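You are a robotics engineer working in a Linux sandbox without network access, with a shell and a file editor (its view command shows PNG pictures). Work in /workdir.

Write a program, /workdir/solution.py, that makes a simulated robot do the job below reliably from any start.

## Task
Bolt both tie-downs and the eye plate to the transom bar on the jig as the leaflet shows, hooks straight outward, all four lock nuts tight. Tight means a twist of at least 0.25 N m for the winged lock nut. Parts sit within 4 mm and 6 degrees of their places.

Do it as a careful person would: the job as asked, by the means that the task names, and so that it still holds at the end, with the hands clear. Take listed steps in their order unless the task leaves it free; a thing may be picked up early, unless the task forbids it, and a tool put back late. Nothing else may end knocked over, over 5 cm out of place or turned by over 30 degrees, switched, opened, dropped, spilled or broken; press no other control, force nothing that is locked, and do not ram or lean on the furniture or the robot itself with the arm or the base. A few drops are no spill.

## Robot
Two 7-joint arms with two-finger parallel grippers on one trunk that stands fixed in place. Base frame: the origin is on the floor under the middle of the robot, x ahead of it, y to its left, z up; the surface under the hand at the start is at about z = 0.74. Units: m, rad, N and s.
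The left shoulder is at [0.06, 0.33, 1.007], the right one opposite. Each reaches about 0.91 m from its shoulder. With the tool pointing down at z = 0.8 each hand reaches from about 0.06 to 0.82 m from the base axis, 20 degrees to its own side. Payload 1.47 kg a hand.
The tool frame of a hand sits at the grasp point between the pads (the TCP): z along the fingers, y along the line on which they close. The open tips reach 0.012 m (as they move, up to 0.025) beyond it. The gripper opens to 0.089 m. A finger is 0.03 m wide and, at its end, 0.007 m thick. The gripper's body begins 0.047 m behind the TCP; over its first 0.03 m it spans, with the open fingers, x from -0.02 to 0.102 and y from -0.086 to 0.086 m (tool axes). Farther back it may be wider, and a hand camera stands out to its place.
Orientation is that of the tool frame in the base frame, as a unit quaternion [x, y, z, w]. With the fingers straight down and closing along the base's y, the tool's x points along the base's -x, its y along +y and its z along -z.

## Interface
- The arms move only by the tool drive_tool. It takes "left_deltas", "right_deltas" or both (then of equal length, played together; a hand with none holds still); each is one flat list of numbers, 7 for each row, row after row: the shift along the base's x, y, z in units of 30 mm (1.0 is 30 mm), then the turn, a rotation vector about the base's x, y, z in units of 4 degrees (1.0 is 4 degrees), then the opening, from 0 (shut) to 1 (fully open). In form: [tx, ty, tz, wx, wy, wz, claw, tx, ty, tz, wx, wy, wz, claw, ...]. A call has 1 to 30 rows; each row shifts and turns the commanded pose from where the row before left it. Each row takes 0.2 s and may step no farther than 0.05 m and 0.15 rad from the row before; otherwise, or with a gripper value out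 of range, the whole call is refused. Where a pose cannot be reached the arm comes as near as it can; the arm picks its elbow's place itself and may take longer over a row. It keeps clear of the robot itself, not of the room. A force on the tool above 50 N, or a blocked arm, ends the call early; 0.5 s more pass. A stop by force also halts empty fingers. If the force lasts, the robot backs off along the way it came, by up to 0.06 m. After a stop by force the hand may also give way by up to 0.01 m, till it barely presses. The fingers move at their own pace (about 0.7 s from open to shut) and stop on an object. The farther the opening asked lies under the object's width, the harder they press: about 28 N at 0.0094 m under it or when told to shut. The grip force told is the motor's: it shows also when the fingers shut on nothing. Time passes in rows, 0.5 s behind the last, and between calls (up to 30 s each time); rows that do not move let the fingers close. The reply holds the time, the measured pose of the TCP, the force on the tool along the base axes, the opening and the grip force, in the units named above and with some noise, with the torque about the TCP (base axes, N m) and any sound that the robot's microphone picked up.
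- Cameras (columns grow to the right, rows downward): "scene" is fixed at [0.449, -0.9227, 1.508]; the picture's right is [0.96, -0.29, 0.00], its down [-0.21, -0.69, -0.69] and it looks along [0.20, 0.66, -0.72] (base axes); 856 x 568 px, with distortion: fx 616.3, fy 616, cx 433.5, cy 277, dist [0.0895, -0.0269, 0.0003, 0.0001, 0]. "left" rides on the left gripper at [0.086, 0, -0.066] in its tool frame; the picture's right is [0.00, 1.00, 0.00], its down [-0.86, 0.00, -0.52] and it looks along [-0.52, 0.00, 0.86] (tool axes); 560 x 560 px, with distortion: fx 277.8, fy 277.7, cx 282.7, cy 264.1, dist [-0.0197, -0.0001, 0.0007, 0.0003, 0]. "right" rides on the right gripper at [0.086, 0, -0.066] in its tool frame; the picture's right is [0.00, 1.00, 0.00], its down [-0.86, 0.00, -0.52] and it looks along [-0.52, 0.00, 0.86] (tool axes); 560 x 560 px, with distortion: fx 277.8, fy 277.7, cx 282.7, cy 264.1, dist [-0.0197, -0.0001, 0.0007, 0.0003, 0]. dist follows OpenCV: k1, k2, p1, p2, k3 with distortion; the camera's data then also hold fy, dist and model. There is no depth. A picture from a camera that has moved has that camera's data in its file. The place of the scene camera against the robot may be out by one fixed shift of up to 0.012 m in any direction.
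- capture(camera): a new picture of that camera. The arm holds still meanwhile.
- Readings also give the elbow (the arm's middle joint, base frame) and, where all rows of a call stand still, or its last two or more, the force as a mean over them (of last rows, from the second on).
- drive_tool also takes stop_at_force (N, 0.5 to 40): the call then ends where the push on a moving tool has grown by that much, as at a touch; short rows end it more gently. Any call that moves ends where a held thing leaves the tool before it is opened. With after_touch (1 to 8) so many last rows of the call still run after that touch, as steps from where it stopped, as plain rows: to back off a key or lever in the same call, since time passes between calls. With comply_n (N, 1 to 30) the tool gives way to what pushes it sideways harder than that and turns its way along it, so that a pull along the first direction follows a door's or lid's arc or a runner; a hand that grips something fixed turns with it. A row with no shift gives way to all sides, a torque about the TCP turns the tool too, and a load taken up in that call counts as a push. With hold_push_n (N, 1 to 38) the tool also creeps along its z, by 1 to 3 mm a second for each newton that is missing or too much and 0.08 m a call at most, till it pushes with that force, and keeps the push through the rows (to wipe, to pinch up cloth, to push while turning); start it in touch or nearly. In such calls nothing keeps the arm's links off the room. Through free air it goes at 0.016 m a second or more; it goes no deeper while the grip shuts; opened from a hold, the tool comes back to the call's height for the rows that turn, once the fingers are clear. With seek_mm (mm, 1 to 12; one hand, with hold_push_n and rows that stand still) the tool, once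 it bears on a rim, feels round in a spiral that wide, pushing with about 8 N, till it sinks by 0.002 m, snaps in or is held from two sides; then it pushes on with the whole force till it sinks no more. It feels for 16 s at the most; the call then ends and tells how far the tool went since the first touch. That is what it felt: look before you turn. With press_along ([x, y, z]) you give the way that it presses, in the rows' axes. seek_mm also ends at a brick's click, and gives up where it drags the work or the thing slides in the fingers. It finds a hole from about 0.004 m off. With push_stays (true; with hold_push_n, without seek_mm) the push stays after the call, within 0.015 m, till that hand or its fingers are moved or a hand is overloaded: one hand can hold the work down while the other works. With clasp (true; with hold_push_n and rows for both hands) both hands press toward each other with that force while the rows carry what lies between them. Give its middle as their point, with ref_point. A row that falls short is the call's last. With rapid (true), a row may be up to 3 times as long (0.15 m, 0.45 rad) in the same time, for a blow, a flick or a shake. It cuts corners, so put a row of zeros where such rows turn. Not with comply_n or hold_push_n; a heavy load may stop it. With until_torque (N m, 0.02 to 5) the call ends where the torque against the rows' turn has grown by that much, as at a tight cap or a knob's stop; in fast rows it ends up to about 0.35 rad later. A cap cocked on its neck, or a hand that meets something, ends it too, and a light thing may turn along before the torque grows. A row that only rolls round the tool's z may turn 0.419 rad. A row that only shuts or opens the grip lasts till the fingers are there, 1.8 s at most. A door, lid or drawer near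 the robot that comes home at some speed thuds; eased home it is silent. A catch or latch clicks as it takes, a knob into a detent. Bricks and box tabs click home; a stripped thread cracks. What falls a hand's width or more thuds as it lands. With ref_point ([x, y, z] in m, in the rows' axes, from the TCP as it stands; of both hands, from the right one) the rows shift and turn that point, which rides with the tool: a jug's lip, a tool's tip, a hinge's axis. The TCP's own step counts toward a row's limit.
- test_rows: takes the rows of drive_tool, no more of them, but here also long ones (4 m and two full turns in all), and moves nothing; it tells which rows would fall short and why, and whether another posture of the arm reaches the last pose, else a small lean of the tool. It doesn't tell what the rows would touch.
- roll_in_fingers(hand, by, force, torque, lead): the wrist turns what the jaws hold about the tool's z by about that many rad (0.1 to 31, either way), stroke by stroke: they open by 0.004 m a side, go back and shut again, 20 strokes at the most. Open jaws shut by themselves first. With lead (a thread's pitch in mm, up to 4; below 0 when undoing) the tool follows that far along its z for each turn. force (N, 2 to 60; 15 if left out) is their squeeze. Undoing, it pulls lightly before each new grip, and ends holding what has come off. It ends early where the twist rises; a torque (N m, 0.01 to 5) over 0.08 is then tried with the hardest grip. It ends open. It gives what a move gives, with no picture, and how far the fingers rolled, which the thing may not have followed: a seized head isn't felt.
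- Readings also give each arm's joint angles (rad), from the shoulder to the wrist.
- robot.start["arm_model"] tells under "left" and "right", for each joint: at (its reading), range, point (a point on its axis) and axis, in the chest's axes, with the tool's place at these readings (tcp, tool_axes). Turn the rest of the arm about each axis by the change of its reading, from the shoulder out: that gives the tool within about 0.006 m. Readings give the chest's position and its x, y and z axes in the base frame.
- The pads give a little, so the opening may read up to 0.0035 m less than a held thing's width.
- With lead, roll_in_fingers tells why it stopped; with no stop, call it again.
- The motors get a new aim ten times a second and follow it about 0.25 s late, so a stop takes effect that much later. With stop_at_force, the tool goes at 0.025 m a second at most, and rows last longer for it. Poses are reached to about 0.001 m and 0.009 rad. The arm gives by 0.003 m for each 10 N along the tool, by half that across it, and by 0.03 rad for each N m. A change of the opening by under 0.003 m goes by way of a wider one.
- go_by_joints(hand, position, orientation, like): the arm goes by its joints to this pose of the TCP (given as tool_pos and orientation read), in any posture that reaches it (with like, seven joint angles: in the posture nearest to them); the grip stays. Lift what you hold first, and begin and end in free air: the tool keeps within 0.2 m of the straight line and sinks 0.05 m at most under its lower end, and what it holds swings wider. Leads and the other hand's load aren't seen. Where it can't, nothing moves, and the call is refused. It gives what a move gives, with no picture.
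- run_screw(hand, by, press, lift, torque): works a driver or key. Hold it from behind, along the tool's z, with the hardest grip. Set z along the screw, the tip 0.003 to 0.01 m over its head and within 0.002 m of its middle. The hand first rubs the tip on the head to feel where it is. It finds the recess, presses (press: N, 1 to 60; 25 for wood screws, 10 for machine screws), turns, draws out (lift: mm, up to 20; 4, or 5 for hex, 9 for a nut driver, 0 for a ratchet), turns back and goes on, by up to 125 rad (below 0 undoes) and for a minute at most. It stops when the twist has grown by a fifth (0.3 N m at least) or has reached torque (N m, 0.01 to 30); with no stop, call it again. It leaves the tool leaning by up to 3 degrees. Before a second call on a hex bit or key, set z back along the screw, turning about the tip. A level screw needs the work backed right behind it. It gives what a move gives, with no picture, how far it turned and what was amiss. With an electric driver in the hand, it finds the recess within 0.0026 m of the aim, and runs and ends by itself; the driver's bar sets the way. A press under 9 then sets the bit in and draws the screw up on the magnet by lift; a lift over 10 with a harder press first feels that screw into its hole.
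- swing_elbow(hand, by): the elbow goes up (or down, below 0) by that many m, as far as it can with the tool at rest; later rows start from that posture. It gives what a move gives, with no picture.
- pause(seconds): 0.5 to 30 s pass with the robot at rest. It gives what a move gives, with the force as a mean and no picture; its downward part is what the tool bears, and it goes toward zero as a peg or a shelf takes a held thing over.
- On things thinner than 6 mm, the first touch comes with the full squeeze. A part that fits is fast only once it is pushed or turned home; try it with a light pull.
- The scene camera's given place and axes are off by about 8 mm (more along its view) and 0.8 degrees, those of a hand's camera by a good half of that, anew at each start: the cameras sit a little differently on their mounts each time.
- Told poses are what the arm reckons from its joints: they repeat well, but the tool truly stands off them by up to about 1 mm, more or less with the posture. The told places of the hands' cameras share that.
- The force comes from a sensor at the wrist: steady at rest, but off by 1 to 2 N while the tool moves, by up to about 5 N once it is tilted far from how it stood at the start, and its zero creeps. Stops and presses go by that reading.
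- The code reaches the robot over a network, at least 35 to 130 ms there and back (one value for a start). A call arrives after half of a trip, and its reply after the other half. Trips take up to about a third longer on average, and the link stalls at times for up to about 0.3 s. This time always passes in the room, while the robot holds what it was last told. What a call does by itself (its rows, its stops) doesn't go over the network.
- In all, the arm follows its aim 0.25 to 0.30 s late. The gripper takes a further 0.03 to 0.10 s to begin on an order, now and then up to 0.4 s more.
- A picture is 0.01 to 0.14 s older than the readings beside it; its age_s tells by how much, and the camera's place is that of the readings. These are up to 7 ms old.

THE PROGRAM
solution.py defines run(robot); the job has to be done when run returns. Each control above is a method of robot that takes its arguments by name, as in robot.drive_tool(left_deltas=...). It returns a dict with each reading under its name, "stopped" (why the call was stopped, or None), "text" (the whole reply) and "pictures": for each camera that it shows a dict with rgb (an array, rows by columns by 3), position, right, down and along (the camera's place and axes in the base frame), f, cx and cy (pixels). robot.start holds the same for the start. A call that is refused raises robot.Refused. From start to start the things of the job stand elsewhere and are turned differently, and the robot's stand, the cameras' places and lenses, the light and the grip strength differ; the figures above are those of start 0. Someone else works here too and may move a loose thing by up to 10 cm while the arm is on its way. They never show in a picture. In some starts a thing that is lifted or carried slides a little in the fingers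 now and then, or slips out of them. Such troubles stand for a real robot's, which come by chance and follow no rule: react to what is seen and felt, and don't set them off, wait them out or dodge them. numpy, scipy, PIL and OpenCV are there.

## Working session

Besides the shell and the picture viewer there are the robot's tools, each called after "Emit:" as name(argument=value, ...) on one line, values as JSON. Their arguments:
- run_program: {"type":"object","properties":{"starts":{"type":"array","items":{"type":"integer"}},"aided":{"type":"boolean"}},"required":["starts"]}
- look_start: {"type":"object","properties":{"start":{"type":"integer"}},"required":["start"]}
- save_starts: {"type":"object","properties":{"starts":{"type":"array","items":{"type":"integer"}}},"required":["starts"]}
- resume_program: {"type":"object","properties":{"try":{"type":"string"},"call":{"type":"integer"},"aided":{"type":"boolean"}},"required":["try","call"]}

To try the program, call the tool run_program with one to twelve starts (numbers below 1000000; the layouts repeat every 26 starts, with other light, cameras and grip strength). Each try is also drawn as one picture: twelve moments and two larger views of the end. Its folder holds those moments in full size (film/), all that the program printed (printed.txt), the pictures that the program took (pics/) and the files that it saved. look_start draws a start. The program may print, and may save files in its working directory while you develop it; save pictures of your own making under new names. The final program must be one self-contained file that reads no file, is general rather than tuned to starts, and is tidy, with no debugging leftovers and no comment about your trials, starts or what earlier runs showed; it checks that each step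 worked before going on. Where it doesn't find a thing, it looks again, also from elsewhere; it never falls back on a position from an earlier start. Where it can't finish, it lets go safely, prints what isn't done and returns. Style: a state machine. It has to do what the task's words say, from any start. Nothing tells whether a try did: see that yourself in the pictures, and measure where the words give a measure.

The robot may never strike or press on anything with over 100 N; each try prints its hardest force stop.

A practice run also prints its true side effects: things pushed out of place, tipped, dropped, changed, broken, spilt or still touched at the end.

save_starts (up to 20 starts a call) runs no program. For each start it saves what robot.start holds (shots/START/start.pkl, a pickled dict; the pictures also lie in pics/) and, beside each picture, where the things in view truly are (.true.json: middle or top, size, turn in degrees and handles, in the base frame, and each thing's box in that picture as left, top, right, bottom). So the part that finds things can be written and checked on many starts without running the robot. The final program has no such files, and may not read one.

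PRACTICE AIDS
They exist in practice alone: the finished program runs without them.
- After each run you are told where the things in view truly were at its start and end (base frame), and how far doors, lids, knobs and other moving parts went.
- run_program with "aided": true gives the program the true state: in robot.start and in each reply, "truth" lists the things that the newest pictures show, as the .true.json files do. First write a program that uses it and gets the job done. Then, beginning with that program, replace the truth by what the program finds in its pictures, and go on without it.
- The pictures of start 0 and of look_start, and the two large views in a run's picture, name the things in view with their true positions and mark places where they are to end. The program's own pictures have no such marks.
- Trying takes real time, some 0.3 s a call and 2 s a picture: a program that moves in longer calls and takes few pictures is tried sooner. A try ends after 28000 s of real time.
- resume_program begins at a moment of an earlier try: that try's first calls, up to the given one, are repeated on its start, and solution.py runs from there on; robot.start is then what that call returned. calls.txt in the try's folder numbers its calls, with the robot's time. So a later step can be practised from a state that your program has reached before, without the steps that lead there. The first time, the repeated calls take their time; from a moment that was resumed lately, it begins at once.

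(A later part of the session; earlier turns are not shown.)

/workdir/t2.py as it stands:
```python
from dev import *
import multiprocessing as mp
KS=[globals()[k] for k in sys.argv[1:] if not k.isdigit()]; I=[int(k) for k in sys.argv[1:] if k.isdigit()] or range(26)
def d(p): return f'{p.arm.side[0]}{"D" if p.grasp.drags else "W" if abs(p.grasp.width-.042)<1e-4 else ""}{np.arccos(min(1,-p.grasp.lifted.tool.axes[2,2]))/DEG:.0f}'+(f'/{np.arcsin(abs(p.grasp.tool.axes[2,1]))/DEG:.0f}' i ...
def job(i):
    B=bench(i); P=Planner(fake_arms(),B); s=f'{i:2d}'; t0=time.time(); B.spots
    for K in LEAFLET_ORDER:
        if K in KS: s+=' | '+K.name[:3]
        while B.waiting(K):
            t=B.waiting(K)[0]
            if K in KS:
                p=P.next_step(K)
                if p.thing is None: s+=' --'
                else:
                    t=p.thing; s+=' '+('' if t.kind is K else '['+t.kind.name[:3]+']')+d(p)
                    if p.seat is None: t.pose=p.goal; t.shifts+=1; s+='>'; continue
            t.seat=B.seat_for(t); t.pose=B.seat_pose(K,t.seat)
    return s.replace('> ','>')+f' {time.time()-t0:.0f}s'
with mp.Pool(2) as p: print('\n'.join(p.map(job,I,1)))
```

```bash
cd /workdir; export OMP_NUM_THREADS=1; timeout 575 python3 t2.py BOLT WIDE BAR EYE TIE GOLD NUT
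```

```text
 0 | bol l20:0 l20:0 r20:0 r20:0 | wid r20:0 r20:0 l20:1 l20:0 | bar [win]r0:4>r28/15:9>r0:1 | eye r30:1 | tie l0:2 r30:4>r0:2 | gol r20:3 l20:3 r20:3 r20:3 | win r0:1 r0:1 r10:2 r30:5>r10:2 34s
 1 | bol l20:0 l20:0 l20:0 r20:0 | wid l20:0 l20:1 l20:1 l40:2 | bar [eye]r0:1>lD45:13>r28:4 | eye r20:0 | tie l20:1 [win]r45:8>r0:3>r0:2 | gol r20:3 r20:3 l20:3 r20:3 | win l0:1 r0:1 r0:2 r20:4 33s
 2 | bol r20:0 r20:0 r20:0 r20:0 | wid r20:0 l20:0 r20:0 l20:0 | bar [tie]l0:3>rD45:9>l28:2 | eye r40:1 | tie l0:1 r20:4>r0:2 | gol r20:3 l20:3 r20:3 r20:3 | win r0:1 r0:2 r10:2 r20:6 28s
 3 | bol l20:0 r20:0 r20:0 r20:0 | wid r20:0 l20:1 r30:1 l30:1 | bar [eye]r20:2>[tie]r10:3>rD45:21>r35/6:10 | eye r20:0 | tie r0:1 l10/8:5>l30:2 | gol r20:3 r20:3 r20:3 r20:3 | win r0:1 r10:2 r20:3 r15:8>l20:4 36s
 4 | bol l20:0 l20:0 l20:0 l20:0 | wid l20:0 l20:0 l20:0 l20:0 | bar [win]r30:4>l20/15:8>l20:1 | eye r20:0 | tie l10:1 [win]r0:4>r40:4>r0:1 | gol l20:3 l20:3 l20:3 l20:3 | win r0:1 r10:2 l0:3 r45:5>l0:1 36s
 5 | bol l20:0 l20:0 r20:0 r20:0 | wid r20:0 r20:0 r20:0 l20:0 | bar r20/15:8>r0:1 | eye r30:3 | tie l10:3>l10:2 r20:4>r0:2 | gol r20:3 r20:3 r20:3 r20:3 | win r0:1 r10:2 r20:5 r60:7>r0:2 33s
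 6 | bol l20:0 l20:0 l20:0 r20:0 | wid l20:0 l20:1 r30:1 r30:1 | bar [win]r0:1>lD45:16>r35/6:7 | eye r20:0 | tie l0:2 r10:3>r0:2 | gol r20:3 r20:3 r20:3 r20:3 | win r0:1 r0:1 r10:3 l10:5 28s
 7 | bol r20:0 r20:0 l20:0 l20:0 | wid l20:0 l20:0 r30:1 r40:1 | bar r28/15:9>r0:1 | eye r20:1 | tie l0:1 [win]r0:6>r20:3>r0:2 | gol r20:3 r20:3 r20:3 r20:3 | win r0:2 r0:2 r10:2 r30:6>l0:1 34s
 8 | bol r20:0 r20:0 r20:0 r20:0 | wid r20:0 l20:1 l20:1 r20:0 | bar [tie]l0:3>[win]r0:2>rD45:13>r28:6 | eye r30:5 | tie l0:1 [win]r0:1>r20:4>r0:2 | gol l20:3 r20:3 r20:3 r20:3 | win r0:1 r0:1 r10:2 r45:5>r10:2 45s
 9 | bol l20:0 l20:0 l20:0 r20:0 | wid l20:0 l20:1 r40:1 l20:1 | bar [tie]r20:4>[tie]l40:5>[tie]l0:2>[tie]l0:2>[win]r15:5>rD45:11>l28:3 | eye r20:0 | tie l0:1 r0:2 | gol r20:3 l20:3 r20:3 r20:3 | win r0:2 r0:2 l0:2 l20:4 38s
10 | bol l20:0 l20:0 r20:0 r20:0 | wid r20:0 r20:0 l20:0 l20:0 | bar r28/6:8 | eye r40:1 | tie r10:2 l30:4>l0:2 | gol r20:3 r20:3 r20:3 r20:3 | win r0:2 r10:2 r10:2 r0:5 21s
11 | bol l20:0 l20:0 l20:0 r20:0 | wid r20:0 l20:0 l20:1 r20:0 | bar [win]r0:1>lD45:11>l28:2 | eye r15:2>r20:0 | tie l0:1 [gol]r0:4>[win]r10:5>r20:4>r0:2 | gol l20:3 r20:3 r30:4 -- | win r0:1 r0:2 r10:2 r15:5>l0:1 51s
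12 | bol l20:0 l20:0 l20:0 l20:0 | wid l20:0 l20:0 l20:0 l20:0 | bar lD45:14>l20/6:6 | eye r20:1 | tie r20:3>r0:2 l40:6>l0:2 | gol l20:3 l20:3 l20:3 l20:3 | win l0:1 r0:2 r10:3 r45:8>l0:1 29s
13 | bol r20:0 r20:0 r20:0 l20:0 | wid l20:0 l20:1 r30:1 l40:1 | bar rD45:38>r28/15:16>r28:3 | eye r20:0 | tie l30:4 r20:4>r0:2 | gol l20:3 r20:3 r20:3 r20:3 | win r10:2 r20:4 r0:5>l20:3 r45:6>r10:2 27s
14 | bol r20:0 l20:0 l20:0 r20:0 | wid l20:0 l20:1 l20:1 r30:1 | bar [tie]l10:2>[win]r0:3>rD45:12>r20:4 | eye r20:1 | tie l0:1 r0:3>r0:2 | gol r20:3 r20:3 r20:3 r20:3 | win r0:2 r20:3 l0:4 r45:4>r0:1 48s
15 | bol l20:0 r20:0 r20:0 r20:0 | wid r20:0 r20:0 l20:0 r30:1 | bar [eye]r20:1>rD45:27>r28/6:15 | eye r20:0 | tie r10:3>r0:2 l10:4>l30:2 | gol r20:3 r20:3 r20:3 r20:3 | win r0:1 r10:2 r20:5 r45:11>r20:3 38s
16 | bol r20:0 r20:0 r20:0 l20:0 | wid l20:0 l20:0 l20:0 l20:0 | bar l35/6:9 | eye r15:1>r20:0 | tie r0:2 l0:2 | gol l20:3 l20:3 l20:3 l20:3 | win r0:2 r20:4 r45:7>r10:2 r20:5>l0:1 24s
17 | bol r20:0 r20:0 r20:0 r20:0 | wid r20:0 r20:0 l20:0 l20:0 | bar [tie]l0:4>[tie]l0:3>rD45:16>l35/6:8 | eye r20:0 | tie l0:1 r10:3>r0:2 | gol r20:3 l20:3 r20:3 r20:3 | win r0:1 r0:1 l20:3 r45:4>r0:1 47s
18 | bol l20:0 l20:0 l20:0 r20:0 | wid l20:0 l20:1 l30:1 l40:2 | bar [win]r0:2>lD45:14>l28:3 | eye r10:1 | tie r30:6>r0:1 l20/28:10>l20:1 | gol l20:3 r20:3 r30:3 r40:4 | win l0:1 r10:2 r10:2 r0:2 41s
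19 | bol l20:0 l20:0 l20:0 r20:0 | wid r20:0 r20:0 l20:0 l20:0 | bar r35/15:9>r28:2 | eye r20:1 | tie l40:3 r20:4>r0:2 | gol r20:3 l20:3 r20:3 r20:3 | win r0:1 r10:2 r45:5>r10:2 r45:9>l0:2 42s
20 | bol l20:0 l20:0 l20:0 l20:0 | wid l20:0 l20:0 l20:0 l20:0 | bar l35/6:6 | eye r20:0 | tie l30:2 r40:3 | gol l20:3 l20:3 r20:3 l20:3 | win r0:1 l0:1 r10:2 l30:8>l0:1 18s
21 | bol l20:0 l20:0 r20:0 r20:0 | wid l20:0 r20:0 l20:0 r30:1 | bar [win]r0:3>r35/15:24>r28:5 | eye r15:3>r20:1 | tie l10:1 r20:4>r0:2 | gol r20:3 r20:3 l20:3 l20:3 | win l10:2 r10:2 r20:4 r0:4>l20:3 36s
22 | bol l20:0 l20:0 l20:0 r20:0 | wid r20:0 l20:0 l20:0 r30:1 | bar r20/11:7>r0:0 | eye r40:1 | tie l0:2 r10:3>r0:2 | gol r20:3 r20:3 r20:3 r20:3 | win r0:2 l0:2 r10:2 r60:9>r0:1 25s
23 | bol l20:0 l20:0 r20:0 r20:0 | wid r20:0 l20:1 l20:1 r30:1 | bar [win]r10:4>rD45:15>r28:6 | eye r50:9>r20:0 | tie l30:6 [win]r0:4>r40:6>r0:2 | gol r20:3 r20:3 r20:3 r20:3 | win r0:2 r10:2 r0:4 r45:5>r0:1 46s
24 | bol r20:0 r20:0 r20:0 r20:0 | wid r20:0 r20:0 r20:0 r20:0 | bar rD45:28>r20/15:9>r20:1 | eye r10:2 | tie r40/8:6>r0:2 l0/8:5>l40:2 | gol r20:3 r20:3 r20:3 r20:3 | win r0:1 r0:1 r20:4 r20:4 31s
25 | bol l20:0 l20:0 l20:0 r20:0 | wid r20:0 l20:0 l20:1 r30:1 | bar [tie]l0:2>[eye]r0:1>rD45:11>r28:3 | eye r20:0 | tie l0:1 r0:3 | gol r20:3 r20:3 r20:3 r20:3 | win r0:1 l10:2 r10:3 r30:6>r0:1 27s
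```

```bash
cd /workdir; cat src/h_plan.py src/i_moves.py
```

```text
# ---------------------------------------------------------------- planning one carry

SECOND_GO = 15.0


@dataclass
class Plan:
    """Which arm takes the thing how, and where it is to stand afterwards: on a seat, or else on the bench."""
    cost: float = np.inf
    thing: Thing = None
    arm: Arm = None
    grasp: Grasp = None
    goal: Pose = None
    seat: int = None


def cheapest(options, extra, patience=600):
    """The least of cost + extra(item) over (cost, item) pairs, with its item; extra is asked sparingly."""
    best = (np.inf, None)
    for cost, item in sorted(options, key=lambda option: option[0])[:patience]:
        if cost >= best[0] - 0.1:
            break
        best = min(best, (cost + extra(item), item), key=lambda option: option[0])
    return best


def slide_path(start, end, count):
    """Poses on the way between two that stand on the bench."""
    angle = wrap(end.yaw - start.yaw)
    return [Pose(start.place + share * (end.place - start.place), start.yaw + share * angle)
            for share in np.arange(1, count + 1) / count]


def twisted(kind, goal):
    """The poses that a part takes on its seat while it is held."""
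    return [goal @ Pose((0, 0, 0), -angle) for angle in {0.0, kind.twist}]


def rests_in(thing, grasp):
    """How a fallen part in this grasp can be put down by tilting the hand: upright, or else nearer to its side.

    Yields a cost and the part's pose over the bench, with the hand heading along x.
    """
    hull, before = thing.kind.hull, lean_of(thing.pose.axes)
    for tilt in np.arange(-35, 71, 5) * DEG:
        axes = attitude(0, tilt) @ grasp.tool.axes.T
        lean, rest = lean_of(axes), Pose(-at_height(axes @ hull.mean(0), (hull @ axes[2]).min()), axes)
        fall = max(0.0, 1.5 * MM - (rest @ grasp.tool).carry(hand_hull(round(grasp.width, 3)))[:, 2].min())
        if fall < 7 * MM and lean < thing.kind.steady:
            yield fall / (2 * MM) + 4 * (lean / thing.kind.steady) ** 2, rest + fall * UP
        elif fall < 7 * MM and 78 * DEG < lean < before + 8 * DEG:
            yield fall / (2 * MM) + SECOND_GO + abs(lean - 90 * DEG) / (6 * DEG), rest + fall * UP


class Planner:
    """Finds the next carry."""

    def __init__(self, arms, bench):
        self.arms, self.bench = arms, bench

    def seatings(self, thing, arm, grasp):
        """The ways to bring a part in this grasp onto its seat, as (cost, goal)."""
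        kind, seat = thing.kind, self.bench.seat_pose(thing.kind, self.bench.seat_for(thing))
        facing = arm.outward(seat.place) + kind.twist / 2 - lean_and_heading(grasp.tool.axes)[1] - seat.yaw
        angles = sorted(2 * np.pi * np.arange(kind.turns) / kind.turns, key=lambda angle: abs(wrap(angle - facing)))
        return [(grasp.effort + grasp.mounting + max(strain(arm, pose @ grasp.lifted.tool, kind.entry + 6 * MM)
                                    for pose in twisted(kind, goal)), goal)
                for goal in (seat @ Pose((0, 0, 0), angle) for angle in angles[:5])]

    def straight(self, thing, others):
        """The easiest way to carry the thing straight to its seat."""
        obstacles, options = Obstacles(others), []
        for arm, grasp in product(self.arms, thing.grasps):
            if grasp.mounting < np.inf and (cost := strain(arm, thing.pose @ grasp.tool, 0.025)) < np.inf:
                options += [(cost + more, (arm, grasp, goal)) for more, goal in self.seatings(thing, arm, grasp)]
        taking = cache(lambda arm, grasp: obstacles.taking(arm, grasp, thing.pose))
        cost, option = cheapest(options, lambda option: taking(*option[:2]) + max(
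            obstacles.leaving(*option[:2], pose) for pose in twisted(thing.kind, option[2])))
        return Plan(cost, thing, *option, self.bench.seat_for(thing)) if option else Plan()

    def by_stages(self, thing, others, reserved=(), holding=None):
        """The easiest way to bring the thing to a spot, off what is reserved, from which it can be mounted.

        holding is the plan by which it has been taken up already.
        """
        now, later = Obstacles(others), Obstacles(others + list(reserved))
        if holding:
            firsts = [(0.0, holding.arm, holding.grasp)]
        else:
            firsts = [(cost + now.taking(arm, grasp, thing.pose), arm, grasp)
                      for arm, grasp in product(self.arms, thing.grasps)
                      if (cost := grasp.effort + strain(arm, thing.pose @ grasp.tool, 0.025)) < np.inf]
        seconds = [(cheapest(self.seatings(thing, arm, grasp), partial(now.leaving, arm, grasp))[0], arm, grasp)
                   for arm, grasp in product(self.arms, thing.kind.grasps) if grasp.mounting < np.inf and not grasp.drop]
        firsts, seconds = ([leg for leg in sorted(legs, key=lambda leg: leg[0])[:60] if leg[0] < np.inf]
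                           for legs in (firsts, seconds))
        if not (firsts and seconds):
            return Plan()
        hull = thing.kind.hull
        middle, foot = at_height(hull.mean(0), 0), hull[hull[:, 2] == 0]
        foot = foot[::1 + len(foot) // 80]
        options = []
        for yaw in np.r_[thing.pose.yaw, self.bench.jig.pose.yaw + np.r_[-180:180:15, -5, 5, -175, 175] * DEG]:
            rests, angle = Pose(self.bench.spots - yawed(yaw) @ middle, yaw), abs(wrap(yaw - thing.pose.yaw))
            ways = np.hypot(*(rests.place - thing.pose.place).T[:2])
            dragging = 40 * angle + 10 * ways if angle < 20 * DEG else np.inf
            downs = np.array([cost + strain(arm, rests @ grasp.lifted.tool, 0.025) + (dragging if grasp.drags else 0)
                              for cost, arm, grasp in firsts])
            ups = np.array([cost + strain(arm, rests @ grasp.tool, 0.025) for cost, arm, grasp in seconds])
            costs = downs.min(0) + ups.min(0) + 0.3 * angle + 4 * ways
            able = np.flatnonzero(costs < np.inf)
            points = rests.place[able, None] + foot @ rests.axes.T
            rooms = later.gaps(points.reshape(-1, 3), 0.03).reshape(len(able), len(foot)).min(1)
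            options += [(costs[k] + 100 * (0.03 - room), (Pose(rests.place[k], rests.axes), downs[:, k], ups[:, k]))
                        for k, room in zip(able, rooms) if room > 8 * MM]

        def first_leg(rest, downs):
            open_way = all(now.clearance(pose.carry(foot)) > 5 * MM for pose in slide_path(thing.pose, rest, 6))
            return cheapest(zip(downs - downs.min(), firsts),
                            lambda leg: now.leaving(*leg[1:], rest) if open_way or not leg[2].drags else np.inf)

        def surcharge(option):
            rest, downs, ups = option
            cost = first_leg(rest, downs)[0]
            return cost if cost == np.inf else cost + cheapest(zip(ups - ups.min(), seconds),
                                                               lambda leg: later.taking(*leg[1:], rest))[0]

        cost, option = cheapest(options, surcharge)
        return Plan(cost, thing, *first_leg(*option[:2])[1][1:], option[0]) if option else Plan()

    def righting(self, thing, others):
        """The easiest way to stand a fallen part on an open spot; failing that, to lay it there for a better grip."""
        now, later = Obstacles(others), Obstacles(others + self.bench.overhang(thing))
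        spots, raised, options = self.bench.spots, thing.pose + 1.5 * MM * UP, []
        cramped = 60 * (0.07 - later.gaps(spots, 0.07)) + 3 * np.hypot(*(spots - thing.pose.place).T[:2])
        for arm, grasp in product(self.arms, thing.grasps):
            tool = thing.pose @ grasp.tool
            if (cost := grasp.effort + strain(arm, tool, 0.025) + now.taking(arm, grasp, raised)) == np.inf:
                continue
            for awkward, rest in rests_in(thing, grasp):
                for heading in arm.outward(thing.pose.place) + np.array([0, -45, 45, -90, 90]) * DEG:
                    rests = Pose(spots, heading) @ rest
                    costs = cost + awkward + cramped + strain(arm, rests @ grasp.tool, 0.025)
                    if awkward >= SECOND_GO:
                        again = attitude(heading, (-25 if rest.axes[0, 2] > 0 else 50) * DEG)
                        costs += strain(arm, Pose(spots - 0.02 * again[:, 2], again), 0.025)
                    options += [(costs[k], (arm, grasp, Pose(rests.place[k], rests.axes)))
                                for k in np.argsort(costs)[:24:4]]
        cost, option = cheapest(options, lambda option: now.crowding(
            option[0], option[2] @ option[1].tool, option[1].width + 6 * MM))
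        return Plan(cost, thing, *option) if option else Plan()

    def easiest(self, thing, others):
        """Straight to the seat, unless a change of grip on the way is clearly easier."""
        plan = self.straight(thing, others)
        if plan.cost > 6:
            staged = self.by_stages(thing, others)
            if staged.cost + 2 + 3 * thing.shifts < plan.cost:
                return staged
        return plan

    def next_step(self, kind):
        """The next carry toward mounting the parts of a kind: a fallen part first, then the easiest."""
        if fallen := next((thing for thing in self.bench.things if thing.fallen), None):
            return self.righting(fallen, self.bench.besides(fallen))
        waiting = sorted(self.bench.waiting(kind), key=lambda thing: self.straight(thing, self.bench.besides(thing)).cost)
        return next((plan for plan in map(self.next_carry, waiting) if plan.thing), Plan())

    def next_carry(self, thing):
        """The next carry toward mounting the thing: its own, or that of a part which has to make way first."""
        others = self.bench.besides(thing)
        plan = self.easiest(thing, others)
        seated = Thing(thing.kind, self.bench.seat_pose(thing.kind, self.bench.seat_for(thing)))
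        for other in [other for other in others if other.kind.grasps and other.seat is None and other.shifts < 3]:
            rest, hull = [one for one in others if one is not other], other.hull
            eased = plan
            if other.loose and plan.cost > 8 and Obstacles([thing]).clearance(hull, 0.1) < 0.1:
                eased = self.easiest(thing, rest)
            gap = Obstacles([seated]).clearance(hull, 0.25)
            shut_in = thing.kind in (BAR, TIE) and (
                gap < 6 * MM or gap < 0.25 and (cost := self.easiest(other, rest + [seated]).cost) > 10
                and (cost > 20 or other.loose and cost > self.easiest(other, rest).cost + 2))
            if shut_in or eased.cost < plan.cost - 4:
                way = slide_path(thing.pose, eased.goal, 4) if eased.goal and eased.seat is None else []
                aside = self.by_stages(other, rest + [thing], [Thing(thing.kind, pose) for pose in way]
                                       + self.bench.overhang(other))
                if aside.thing:
                    return aside
        return plan
# ---------------------------------------------------------------- moves with an eye on the bench

CRUISE = TABLE + 0.08
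SLIDE = 12 * MM


def camera_over(point, heading, height, tilt=CAMERA_DOWN):
    """The tool's pose that aims the camera at the point from that far away."""
    axes = attitude(heading, tilt)
    return Pose(point - axes @ (CAMERA_AXIS * height + CAMERA_PLACE), axes)


def travel(arm, goal, obstacles, load=np.zeros((0, 3))):
    """Goes over everything in between to the goal, or to as low above it as there is room.

    load holds a carried part's points in the tool's frame; room is left for it to slide down in the fingers.
    """
    load = np.vstack([load, load - SLIDE * arm.aim.axes[2]])

    def hull(pose):
        return np.vstack([arm.hull(pose), pose.carry(load)])

    while obstacles.clearance(hull(arm.within_reach(goal))) < 4 * MM:
        goal = goal + 5 * MM * UP
    ends = [arm.aim, arm.within_reach(goal)]
    lows = [hull(pose)[:, 2].min() for pose in ends]
    floor = CRUISE if apart(arm.aim.place, goal.place) > 0.06 else min(lows)
    for height in floor + np.arange(0, 0.16, 0.015):
        up, over = (arm.within_reach(pose + max(0.0, height - low) * UP, 2 * MM) for pose, low in zip(ends, lows))
        if all(obstacles.clearance(hull(pose)) > 9 * MM for pose in arm.line(up, over, 0.015)):
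            break
    poses = [arm.aim]
    for station in (up, over, ends[1]):
        if np.linalg.norm(station.place - poses[-1].place) > MM or station is over:
            poses += arm.line(poses[-1], station, 0.02 if station is not over else 0.04) + [station]
    if stopped := arm.follow(poses[1:] + [ends[1]] * 2):
        raise Trouble(f"the {arm.side} arm was stopped on its way: {stopped}")
    miss = arm.aim.inverse @ arm.pose
    if np.linalg.norm(miss.place) > 2.5 * MM or np.linalg.norm(rotvec(miss.axes)) > 0.7 * DEG:
        dbg("resync", miss.place / MM, rotvec(miss.axes) / DEG)  #D
        arm.aim = arm.pose
        arm.move(ends[1], rest=3)
    if np.linalg.norm(arm.pose.place - ends[1].place) > 6 * MM:
        raise Trouble(f"the {arm.side} arm did not get to where it was sent")


def way_out(arm, load, overhangs, obstacles):
    """The shortest level shift after which the hand and its load can rise past what hangs over the bench."""
    points = np.vstack([arm.hull(arm.aim), arm.aim.carry(load)])
    points = points[points[:, 2] < obstacles.top + 0.01]
    for distance, angle in product(np.arange(0, 0.111, 0.01), np.arange(0, 360, 30) * DEG):
        shift = distance * unit(angle)
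        if overhangs.clearance(upward(points + shift)) > 2 * MM and (not distance or (
                arm.spare(arm.aim + shift) > 0
                and all(obstacles.clearance(points + share * shift) > 0 for share in np.arange(1, 6) / 5))):
            return shift
    raise Trouble("there is no way out from under the mounted parts")


def lower(arm, goal, force, step, point=None):
    """Comes down to the goal in stages, each of which makes up for what the joints' friction left over before.

    Given a point in the tool's frame, it goes on until that point stands right. Returns whether it touched.
    """
    gap, correction = arm.aim.place[2] - goal.place[2], Pose((0, 0, 0))
    for left in np.array([5, 2.5, 0] + ([] if point is None else [-0.2, -0.4, -0.6])) * MM:
        target = goal + min(left, gap) * UP
        if arm.move(target @ correction, step=step, rest=1, stop_at_force=force):
            return True
        if point is not None:  #D
            dbg("  stage", left / MM, (arm.pose.carry(point) - target.carry(point)) / MM, rotvec(arm.pose.axes @ target.axes.T) / DEG)  #D
        if left <= 0 and (point is None or apart(arm.pose.carry(point), target.carry(point)) < 0.5 * MM):
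            break
        if np.linalg.norm((correction @ arm.pose.inverse @ target).place) < 3.5 * MM:
            correction = correction @ arm.pose.inverse @ target
    return False


class Fork:
    """The half-open fingers as a loose wrench on a nut's wings. It leans outward as far as the arm's length asks.

    The headings of the fingers and of the wings count from the outward direction; the nut goes on as they fall.
    """
    GAP, WIDE_GAP, WING, LEAD = 11 * MM, 18 * MM, 4.3 * MM, 1.5875 * MM
    FIRST, LAST = 150 * DEG, -100 * DEG

    def __init__(self, arm, nut):
        self.arm, self.foot = arm, nut.place
        self.outward = arm.outward(nut.place)
        self.heading, self.wings = arm.spin(arm.aim), nut.yaw - self.outward
        self.turns, self.zero, self.engaged = 0.0, 0.0, False
        for self.lean in np.arange(0, 26, 2) * DEG:
            if arm.spare(self.pose(0.0, False)) > 8 * MM:
                break

    @property
    def twist(self):
        return self.arm.twist - self.zero

    def pose(self, heading, engaged):
        """The tool's pose, with the finger tips between the hub and the wings' tops, or else above the wings."""
        axes = turn(-self.lean * unit(self.outward + np.pi / 2)) @ attitude(self.outward + heading)
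        middle = self.foot + (18 * MM - self.turns * self.LEAD) * UP
        tips = -4 * MM + 8 * MM * self.lean if engaged else 8 * MM + 22 * MM * self.lean
        return Pose(middle - axes[:, 2] * (tips + tip_reach(self.GAP)), axes)

    def arc(self, end, step=0.41):
        headings = np.linspace(self.heading, end, 2 + int(abs(end - self.heading) / step))
        self.heading = end
        return [self.pose(heading, self.engaged) for heading in headings]

    def way_out(self):
        """The poses that take the fingers off the wings and above them."""
        poses = self.arc(self.wings) if self.engaged else [self.arm.aim]
        self.arm.opening, self.engaged = self.WIDE_GAP, False
        return poses[1:] + self.arm.line(poses[-1], self.pose(self.heading, False), 0.02)

    def engage(self):
        """Goes back over the wings and down on them. Returns whether they have come between the fingers."""
        poses = self.way_out()
        self.wings = self.FIRST - (self.FIRST - self.wings) % np.pi
        poses += self.arc(self.wings)
        if stopped := self.arm.follow(poses + poses[-1:]):
            raise Trouble(f"the fingers were stopped above the nut: {stopped}")
        goal = self.pose(self.heading, True)
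        self.arm.move(goal, step=4 * MM, stop_at_force=4)
        self.zero, self.engaged = self.arm.twist, self.arm.pose.place[2] < goal.place[2] + 3.5 * MM
        return self.engaged

    def turn_to(self, end, step, rest=0, **options):
        """Turns the nut along, and notes where its wings then stand. Returns why it stopped early, or None."""
        arm, poses = self.arm, self.arc(end, step)
        arm.opening = self.GAP
        stopped = arm.follow(poses + poses[-1:] * rest, **options)
        self.heading = arm.spin(arm.aim)
        wings = min(self.wings, arm.spin(arm.pose) + (arm.width - self.WING) / 0.03)
        self.turns, self.wings = self.turns + (self.wings - wings) / (2 * np.pi), wings
        return stopped
```

```bash
cd /workdir; cat src/f_room.py; cat fake.py; cat x13.py
```

```text
# ---------------------------------------------------------------- room and reach


@dataclass(eq=False)
class Thing:
    """One thing on the bench, where it was last seen. Its doubts are places at which taking it has failed."""
    kind: Kind
    pose: Pose
    rack: object = None
    nook: Pose = None
    seat: int = None
    shifts: int = 0
    shunned: tuple = ()
    doubts: tuple = ()

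    def __post_init__(self):
        self.posture = self.kind.upright

    @property
    def loose(self):
        """Whether it is a part that lies on the bench by itself."""
        return bool(self.kind.grasps) and self.rack is None and self.seat is None

    @property
    def fallen(self):
        return self.posture is not self.kind.upright

    @property
    def hull(self):
        return self.pose.carry(self.kind.hull)

    def lay(self, pose):
        """Notes that the thing has been brought to this place on the bench."""
        self.pose, self.posture = Pose(at_height(pose.place, TABLE), pose.yaw), self.kind.upright
        self.shifts, self.shunned = self.shifts + 1, ()

    @property
    def grasps(self):
        """The grasps that suit it where it stands, and are unlike those that have failed there.

        Only over a rack can the fingers reach below an upright thing.
        """
        return [grasp for grasp in self.posture.grasps if (self.fallen or not (grasp.sink if self.rack else grasp.drop))
                and all(np.abs(grasp.tool.axes - failed.tool.axes).max() > 0.12 for failed in self.shunned)]


def upward(points):
    """The points, and where they pass when they rise out from among the things."""
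    return np.vstack([points + rise * UP for rise in np.arange(0, 0.101, 0.02)])


class Obstacles:
    """The boxes that some things take up."""

    def __init__(self, things):
        boxes = [(thing.pose, bounds) for thing in things for bounds in thing.kind.blocks]
        self.middles = np.reshape([pose.carry(bounds.mean(0)) for pose, bounds in boxes], (-1, 3))
        self.halves = np.reshape([(high - low) / 2 for _, (low, high) in boxes], (-1, 3))
        self.axes = np.reshape([pose.axes for pose, _ in boxes], (-1, 3, 3))
        self.extents = (np.abs(self.axes) @ self.halves[..., None])[..., 0]
        self.top = (self.middles + self.extents)[:, 2].max(initial=TABLE)

    def near(self, points, margin):
        """The boxes that come within the margin of the points' bounds: middle, half size and axes of each."""
        near = ((self.middles + self.extents + margin > points.min(0, initial=np.inf))
                & (self.middles - self.extents - margin < points.max(0, initial=-np.inf))).all(1)
        return zip(self.middles[near, :, None], self.halves[near, :, None], self.axes[near])

    def gaps(self, points, enough):
        """How far each point keeps from the boxes, up to what is enough; below zero inside one."""
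        points = np.ascontiguousarray(points.T)
        least = np.full(points.shape[1], enough)
        for middle, half, axes in self.near(points.T, enough):
            beyond = np.abs(axes.T @ (points - middle)) - half
            least = np.minimum(least, np.sqrt((np.maximum(beyond, 0) ** 2).sum(0)) + np.minimum(beyond.max(0), 0))
        return least

    def clearance(self, points, enough=15 * MM):
        return self.gaps(points[points[:, 2] < self.top + enough], enough).min(initial=enough)

    def hide(self, points, eye):
        """Which of the points lie behind a box, seen from the eye."""
        hidden = np.zeros(len(points), bool)
        for middle, half, axes in self.near(np.vstack([points, eye]), 0.0):
            starts, ways = axes.T @ (points.T - middle), axes.T @ (eye - points).T + 1e-9
            first, second = (-half - starts) / ways, (half - starts) / ways
            hidden |= np.maximum(first, second).min(0) > np.maximum(np.minimum(first, second).max(0), 0.005)
        return hidden

    def levels(self, middle, reach):
        """The heights near middle at which something may come to rest: the bench's and those of broad, low boxes."""
        tops = (self.middles + self.extents)[:, 2]
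        near = (np.abs(self.middles - middle) < self.extents + reach)[:, :2].all(1)
        return sorted({TABLE, *tops[near & (self.halves[:, :2].min(1) > 0.0125) & (tops < TABLE + 0.064)].round(4)})

    def crowding(self, arm, tool, opening, inward=0.0):
        """How tight the room is for the arm on its way down, and inward, to the pose; infinite where it would touch."""
        hull, back = arm.hull(tool, opening), backed(tool, inward).place - tool.place
        low = hull[hull[:, 2] < self.top + 8 * MM]
        room = self.clearance(np.vstack([upward(low + back)] + [low, low + back / 2] * bool(inward)), 8 * MM)
        if room < MM or hull[:, 2].min() < TABLE + MM:
            return np.inf
        return ((8 * MM - room) / (4 * MM)) ** 2

    def taking(self, arm, grasp, pose):
        return self.crowding(arm, pose @ grasp.tool, grasp.width + grasp.room, grasp.inward)

    def leaving(self, arm, grasp, pose):
        return self.crowding(arm, pose @ grasp.lifted.tool + grasp.drop * UP,
                             min(FULL_OPENING, grasp.lifted.width + 6 * MM))


def strain(arm, tool, rise):
    """How hard it is for the arm to stand at the pose and to rise from it; infinite where it cannot."""
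    spare, spin = np.minimum(arm.spare(tool), arm.spare(tool + rise * UP)), np.abs(arm.spin(tool))
    cost = (np.maximum(0.0, 0.035 - spare) / 0.012) ** 2 + (spin / (100 * DEG)) ** 2
    return np.where((spare < 0) | (spin > 160 * DEG), np.inf, cost)
"""offline smoke test of the state machine: fake.py layout [seed]  (seed>0 injects failures)"""
from dev import *
import random, io, contextlib
import dev; dev.checkpoint=lambda *a: None
dev.err=lambda *a: ""
class Refused(Exception): pass
class Robot:
    Refused=Refused
    def __init__(s,i,p):
        s.start=pickle.load(open(f'/workdir/shots/{i}/start.pkl','rb')); s.now=dict(s.start); s.p=p; s.n=0
        s.pose={k:Pose(s.start[k+'_tool_pos'],Rotation.from_quat(s.start[k+'_orientation']).as_matrix()) for k in('left','right')}
        s.cam={k:s.pose[k].inverse@told_pose(s.start['pictures'][k]) for k in s.pose}
    def reply(s,stopped=None):
        s.n+=1; r=dict(s.now); r['stopped']=stopped; r['time_s']=s.n
        for k,p in s.pose.items():
            r[k+'_tool_pos']=p.place.tolist(); r[k+'_orientation']=Rotation.from_matrix(p.axes).as_quat().tolist(); r[k+'_joint angles']=[0,0,1.1*(random.random()<s.p),0,0,0,0]
            f=s.job.fork; r[k+'_wrist_torque']=(-p.axes[:,2]*(max(0,f.turns-5.8)*8 if f and f.engaged else 0)).tolist()
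        s.now=r; return r
    def go_by_joints(s,hand,position,orientation,like): s.pose[hand]=Pose(position,Rotation.from_quat(orientation).as_matrix()); return s.reply()
    def capture(s,camera):
        r=s.reply(); c=s.pose[camera]@s.cam[camera]
        r['pictures']={camera:dict(s.start['pictures'][camera],position=c.place,right=c.axes[:,0],down=c.axes[:,1],along=c.axes[:,2])}; return r
    def drive_tool(s,**a):
        k='left' if 'left_deltas' in a else 'right'; rows=np.reshape(a[k+'_deltas'],(-1,7)); j=s.job; stop=None
        assert 1<=len(rows)<=30 and (rows[:,6]>=0).all() and (rows[:,6]<=1).all()
        ax=s.pose[k].axes
        for r in rows:
            lim=0.419 if np.linalg.norm(np.cross(r[3:6],ax[:,2]))<0.02*np.linalg.norm(r[3:6]) and np.linalg.norm(r[:3])<0.04 else 0.15
            if np.linalg.norm(r[:3])*.03>.05 or np.linalg.norm(r[3:6])*4*DEG>lim: print('ROW TOO LONG',j.state,r); raise Refused('row')
            ax=turn(r[3:6]*4*DEG)@ax
        if j.state is State.THREAD and rows[0,2]>0 and 'stop_at_force' in a and random.random()>3*s.p: rows=rows[:0]; stop='pull'
        elif random.random()<s.p/4: rows=rows[:len(rows)//2]; stop=random.choice(['force','a thing has left the tool' if j.held else 'blocked'])
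        for r in rows: s.pose[k]=Pose(s.pose[k].place+r[:3]*.03,turn(r[3:6]*4*DEG)@s.pose[k].axes)
        w=a[k+'_deltas'][-1]*FULL_OPENING
        if (j.held or j.state is State.PICK) and j.arm.side==k and not (stop and 'left' in stop): w=max(w,j.plan.grasp.width-MM)
        s.now[k+'_grip_width']=w
        return s.reply(stop)
def trial(i,seed):
    random.seed(seed); R=Robot(i,0.03*(seed>0)); j=R.job=Job(Link(R)); B=j.bench; true=bench(i); seen=set()
    dev.solve_mount=lambda v,m:(np.zeros(6),500)
    def stock(views):
        if not B.things: B.things+=true.things
        for t in true.things:
            if t not in B.things: t.rack=None; t.pose=Pose((0.55,-0.45,TABLE)); B.things.append(t)
    B.take_stock=stock; B.review=lambda v:None
    pin=B.pinpoint
    def pinpoint(view,edges,pose,freedom,landmarks=()):
        if (j.state,j.kind) not in seen: seen.add((j.state,j.kind)); pin(view,edges,pose,freedom,landmarks)
        return pose,(0.9 if random.random()>(20 if j.state in(State.CHECK,State.CHECK_BOLT) else 2)*R.p*(seed%2)+R.p else random.choice([0.1,0.4]))
    B.pinpoint=pinpoint
    fa=B.find_again
    def again(t,views,m,r,po):
        if t.kind not in seen and t.kind.grasps and seed==1: seen.add(t.kind); k=dict(t.__dict__); B.find_again=fa; kr=t.rack and dict(t.rack.__dict__); fa(t,views,m,r,po); B.find_again=again; t.__dict__.update(k); t.rack and t.rack.__dict__.update(kr)
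        if j.state is State.CHECK or random.random()<.1: return False
        if t.rack and random.random()<.3: t.pose=t.rack.pose@t.nook; return True
        if j.state is State.LOCATE and not (t.loose and apart(t.pose.place,j.plan.goal.place)<.03 and j.plan.seat is None and random.random()<.8):
            t.rack=None; t.posture=random.choice(po); O=Obstacles(B.besides(t)+B.overhang(t)); S=B.spots; S=S[(O.gaps(S,.05)>.045)&(S[:,0]<.7)]
            if t.kind is BAR: t.pose=true0[BAR]
            else: t.pose=Pose(random.choice(S),random.uniform(0,7))@t.posture.pose
        return True
    true0={t.kind:t.pose for t in true.things}
    B.find_again=again
    t0=time.time(); j.run(); print('== layout',i,'seed',seed,'calls',R.n,'setbacks',j.setbacks,round(time.time()-t0),'s')
if __name__=='__main__':
    for seed in map(int,sys.argv[2:] or [0]): trial(int(sys.argv[1]),seed)
# drop dataset: small parts are let go on their way to the seat
import random
DROP=[None]; REC=[]
_follow=Arm.follow
def follow(self,poses,**o):
    if DROP[0] and len(poses)>6:
        DROP[0]=None; k=random.randrange(1,len(poses)-3)
        rows=[]; aim=self.aim
        if k>24: _follow(self,poses[:k-20]); poses=poses[k-20:]; k=20; aim=self.aim
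        op=self.opening; self.opening=self.width+0.012
        for n,p in enumerate(poses[:k+3]):
            rows+=[*(p.place-aim.place)/0.03,*rotvec(p.axes@aim.axes.T)/(4*DEG),(op if n<k else self.opening)/FULL_OPENING]; aim=p
        self.link.call('drive_tool',**{self.side+'_deltas':[float(v) for v in rows]}); self.aim=self.pose
        raise Trouble('dropped')
    return _follow(self,poses,**o)
Arm.follow=follow
def main(job):
    global LEAFLET_ORDER
    key=int(job.arms[0].pose.place[2]*1e4); random.seed(key)
    job.survey(); job.search(); B=job.bench
    late=B.jig.pose.place[1]>-0.09 and B.jig.pose.place[0]<0.71
    ALL=LEAFLET_ORDER
    if late:
        LEAFLET_ORDER=ALL[:5]; fin=Job.finish; Job.finish=lambda s:State.DONE; job.state=State.CHOOSE; job.run(); Job.finish=fin
    for K in ((NUT,GOLD) if late else (BOLT,NUT,WIDE,GOLD,EYE)):
        LEAFLET_ORDER=(K,)
        for n in range(len(B.waiting(K))):
            job.reviewed=True; job.state=job.choose()
            if job.state is not State.APPROACH: break
            t=job.thing
            try:
                if job.approach() is not State.PICK: raise Trouble('x')
                nxt=job.pick(); DROP[0]=True; getattr(job,nxt.name.lower())()
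            except Trouble as e:
                arm=job.arm; DROP[0]=None
                if str(e)=='dropped' or 'slipped' in str(e):
                    at=arm.pose@job.held; job.held=None; t.pose=Pose((0,0,-1)); arm.grip(FULL_OPENING); arm.move(arm.aim+0.04*UP)
                    m=at_height(at.place,TABLE); out=arm.outward(m); TAG[0]=f'drop {len(REC)}'; seen=[]
                    for sw,ti,d in ((0,31,.28),(60,10,.24),(0,10,.24),(-60,10,.24),(0,50,.24)):
                        job.look(arm,camera_over(m,out+sw*DEG,d,ti*DEG)); seen+=[x for x in job.link.truth if NAMES[K][0] in x['name']]
                    REC.append((K.name,at.place,at.axes,seen,[(x.kind.name,x.pose.place,x.pose.axes,x.seat) for x in B.things if x is not t]))
                    pickle.dump(REC,open('drops.pkl','wb')); TAG[0]=''
                    if K in (WIDE,GOLD) and n%2==0:
                        t.pose=at; job.state=State.LOCATE; job.setbacks=0; srch=Job.search
                        for _ in range(12):
                            if job.state not in (State.LOCATE,State.CHOOSE,State.APPROACH,State.PICK,State.RECOVER,State.ALIGN,State.INSERT): break
                            job.reviewed=True; TAG[0]='again '+job.state.name
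                            if job.state is State.CHOOSE:
                                job.plan=job.planner.easiest(t,B.besides(t)); job.state=State.APPROACH
                                if job.plan.thing is None: break
                                dbg('----- again',K.name,job.plan.seat,pz(job.plan.grasp.tool),job.plan.cost); continue
                            try: job.state=getattr(job,job.state.name.lower())()
                            except Trouble as e2: job.state=job.setback(e2,State.RECOVER)
                        dbg('again ended',K.name,job.state.name,show=True)
                        if job.held: job.arm.grip(FULL_OPENING)
                        if t not in B.things: B.things.append(t)
                else: dbg('skip',K.name,e,show=True); arm.move(arm.aim+0.04*UP)
            job.held=None; t.pose=Pose((0,0,-1)); t.seat=B.seat_for(t); t.rack=None
```

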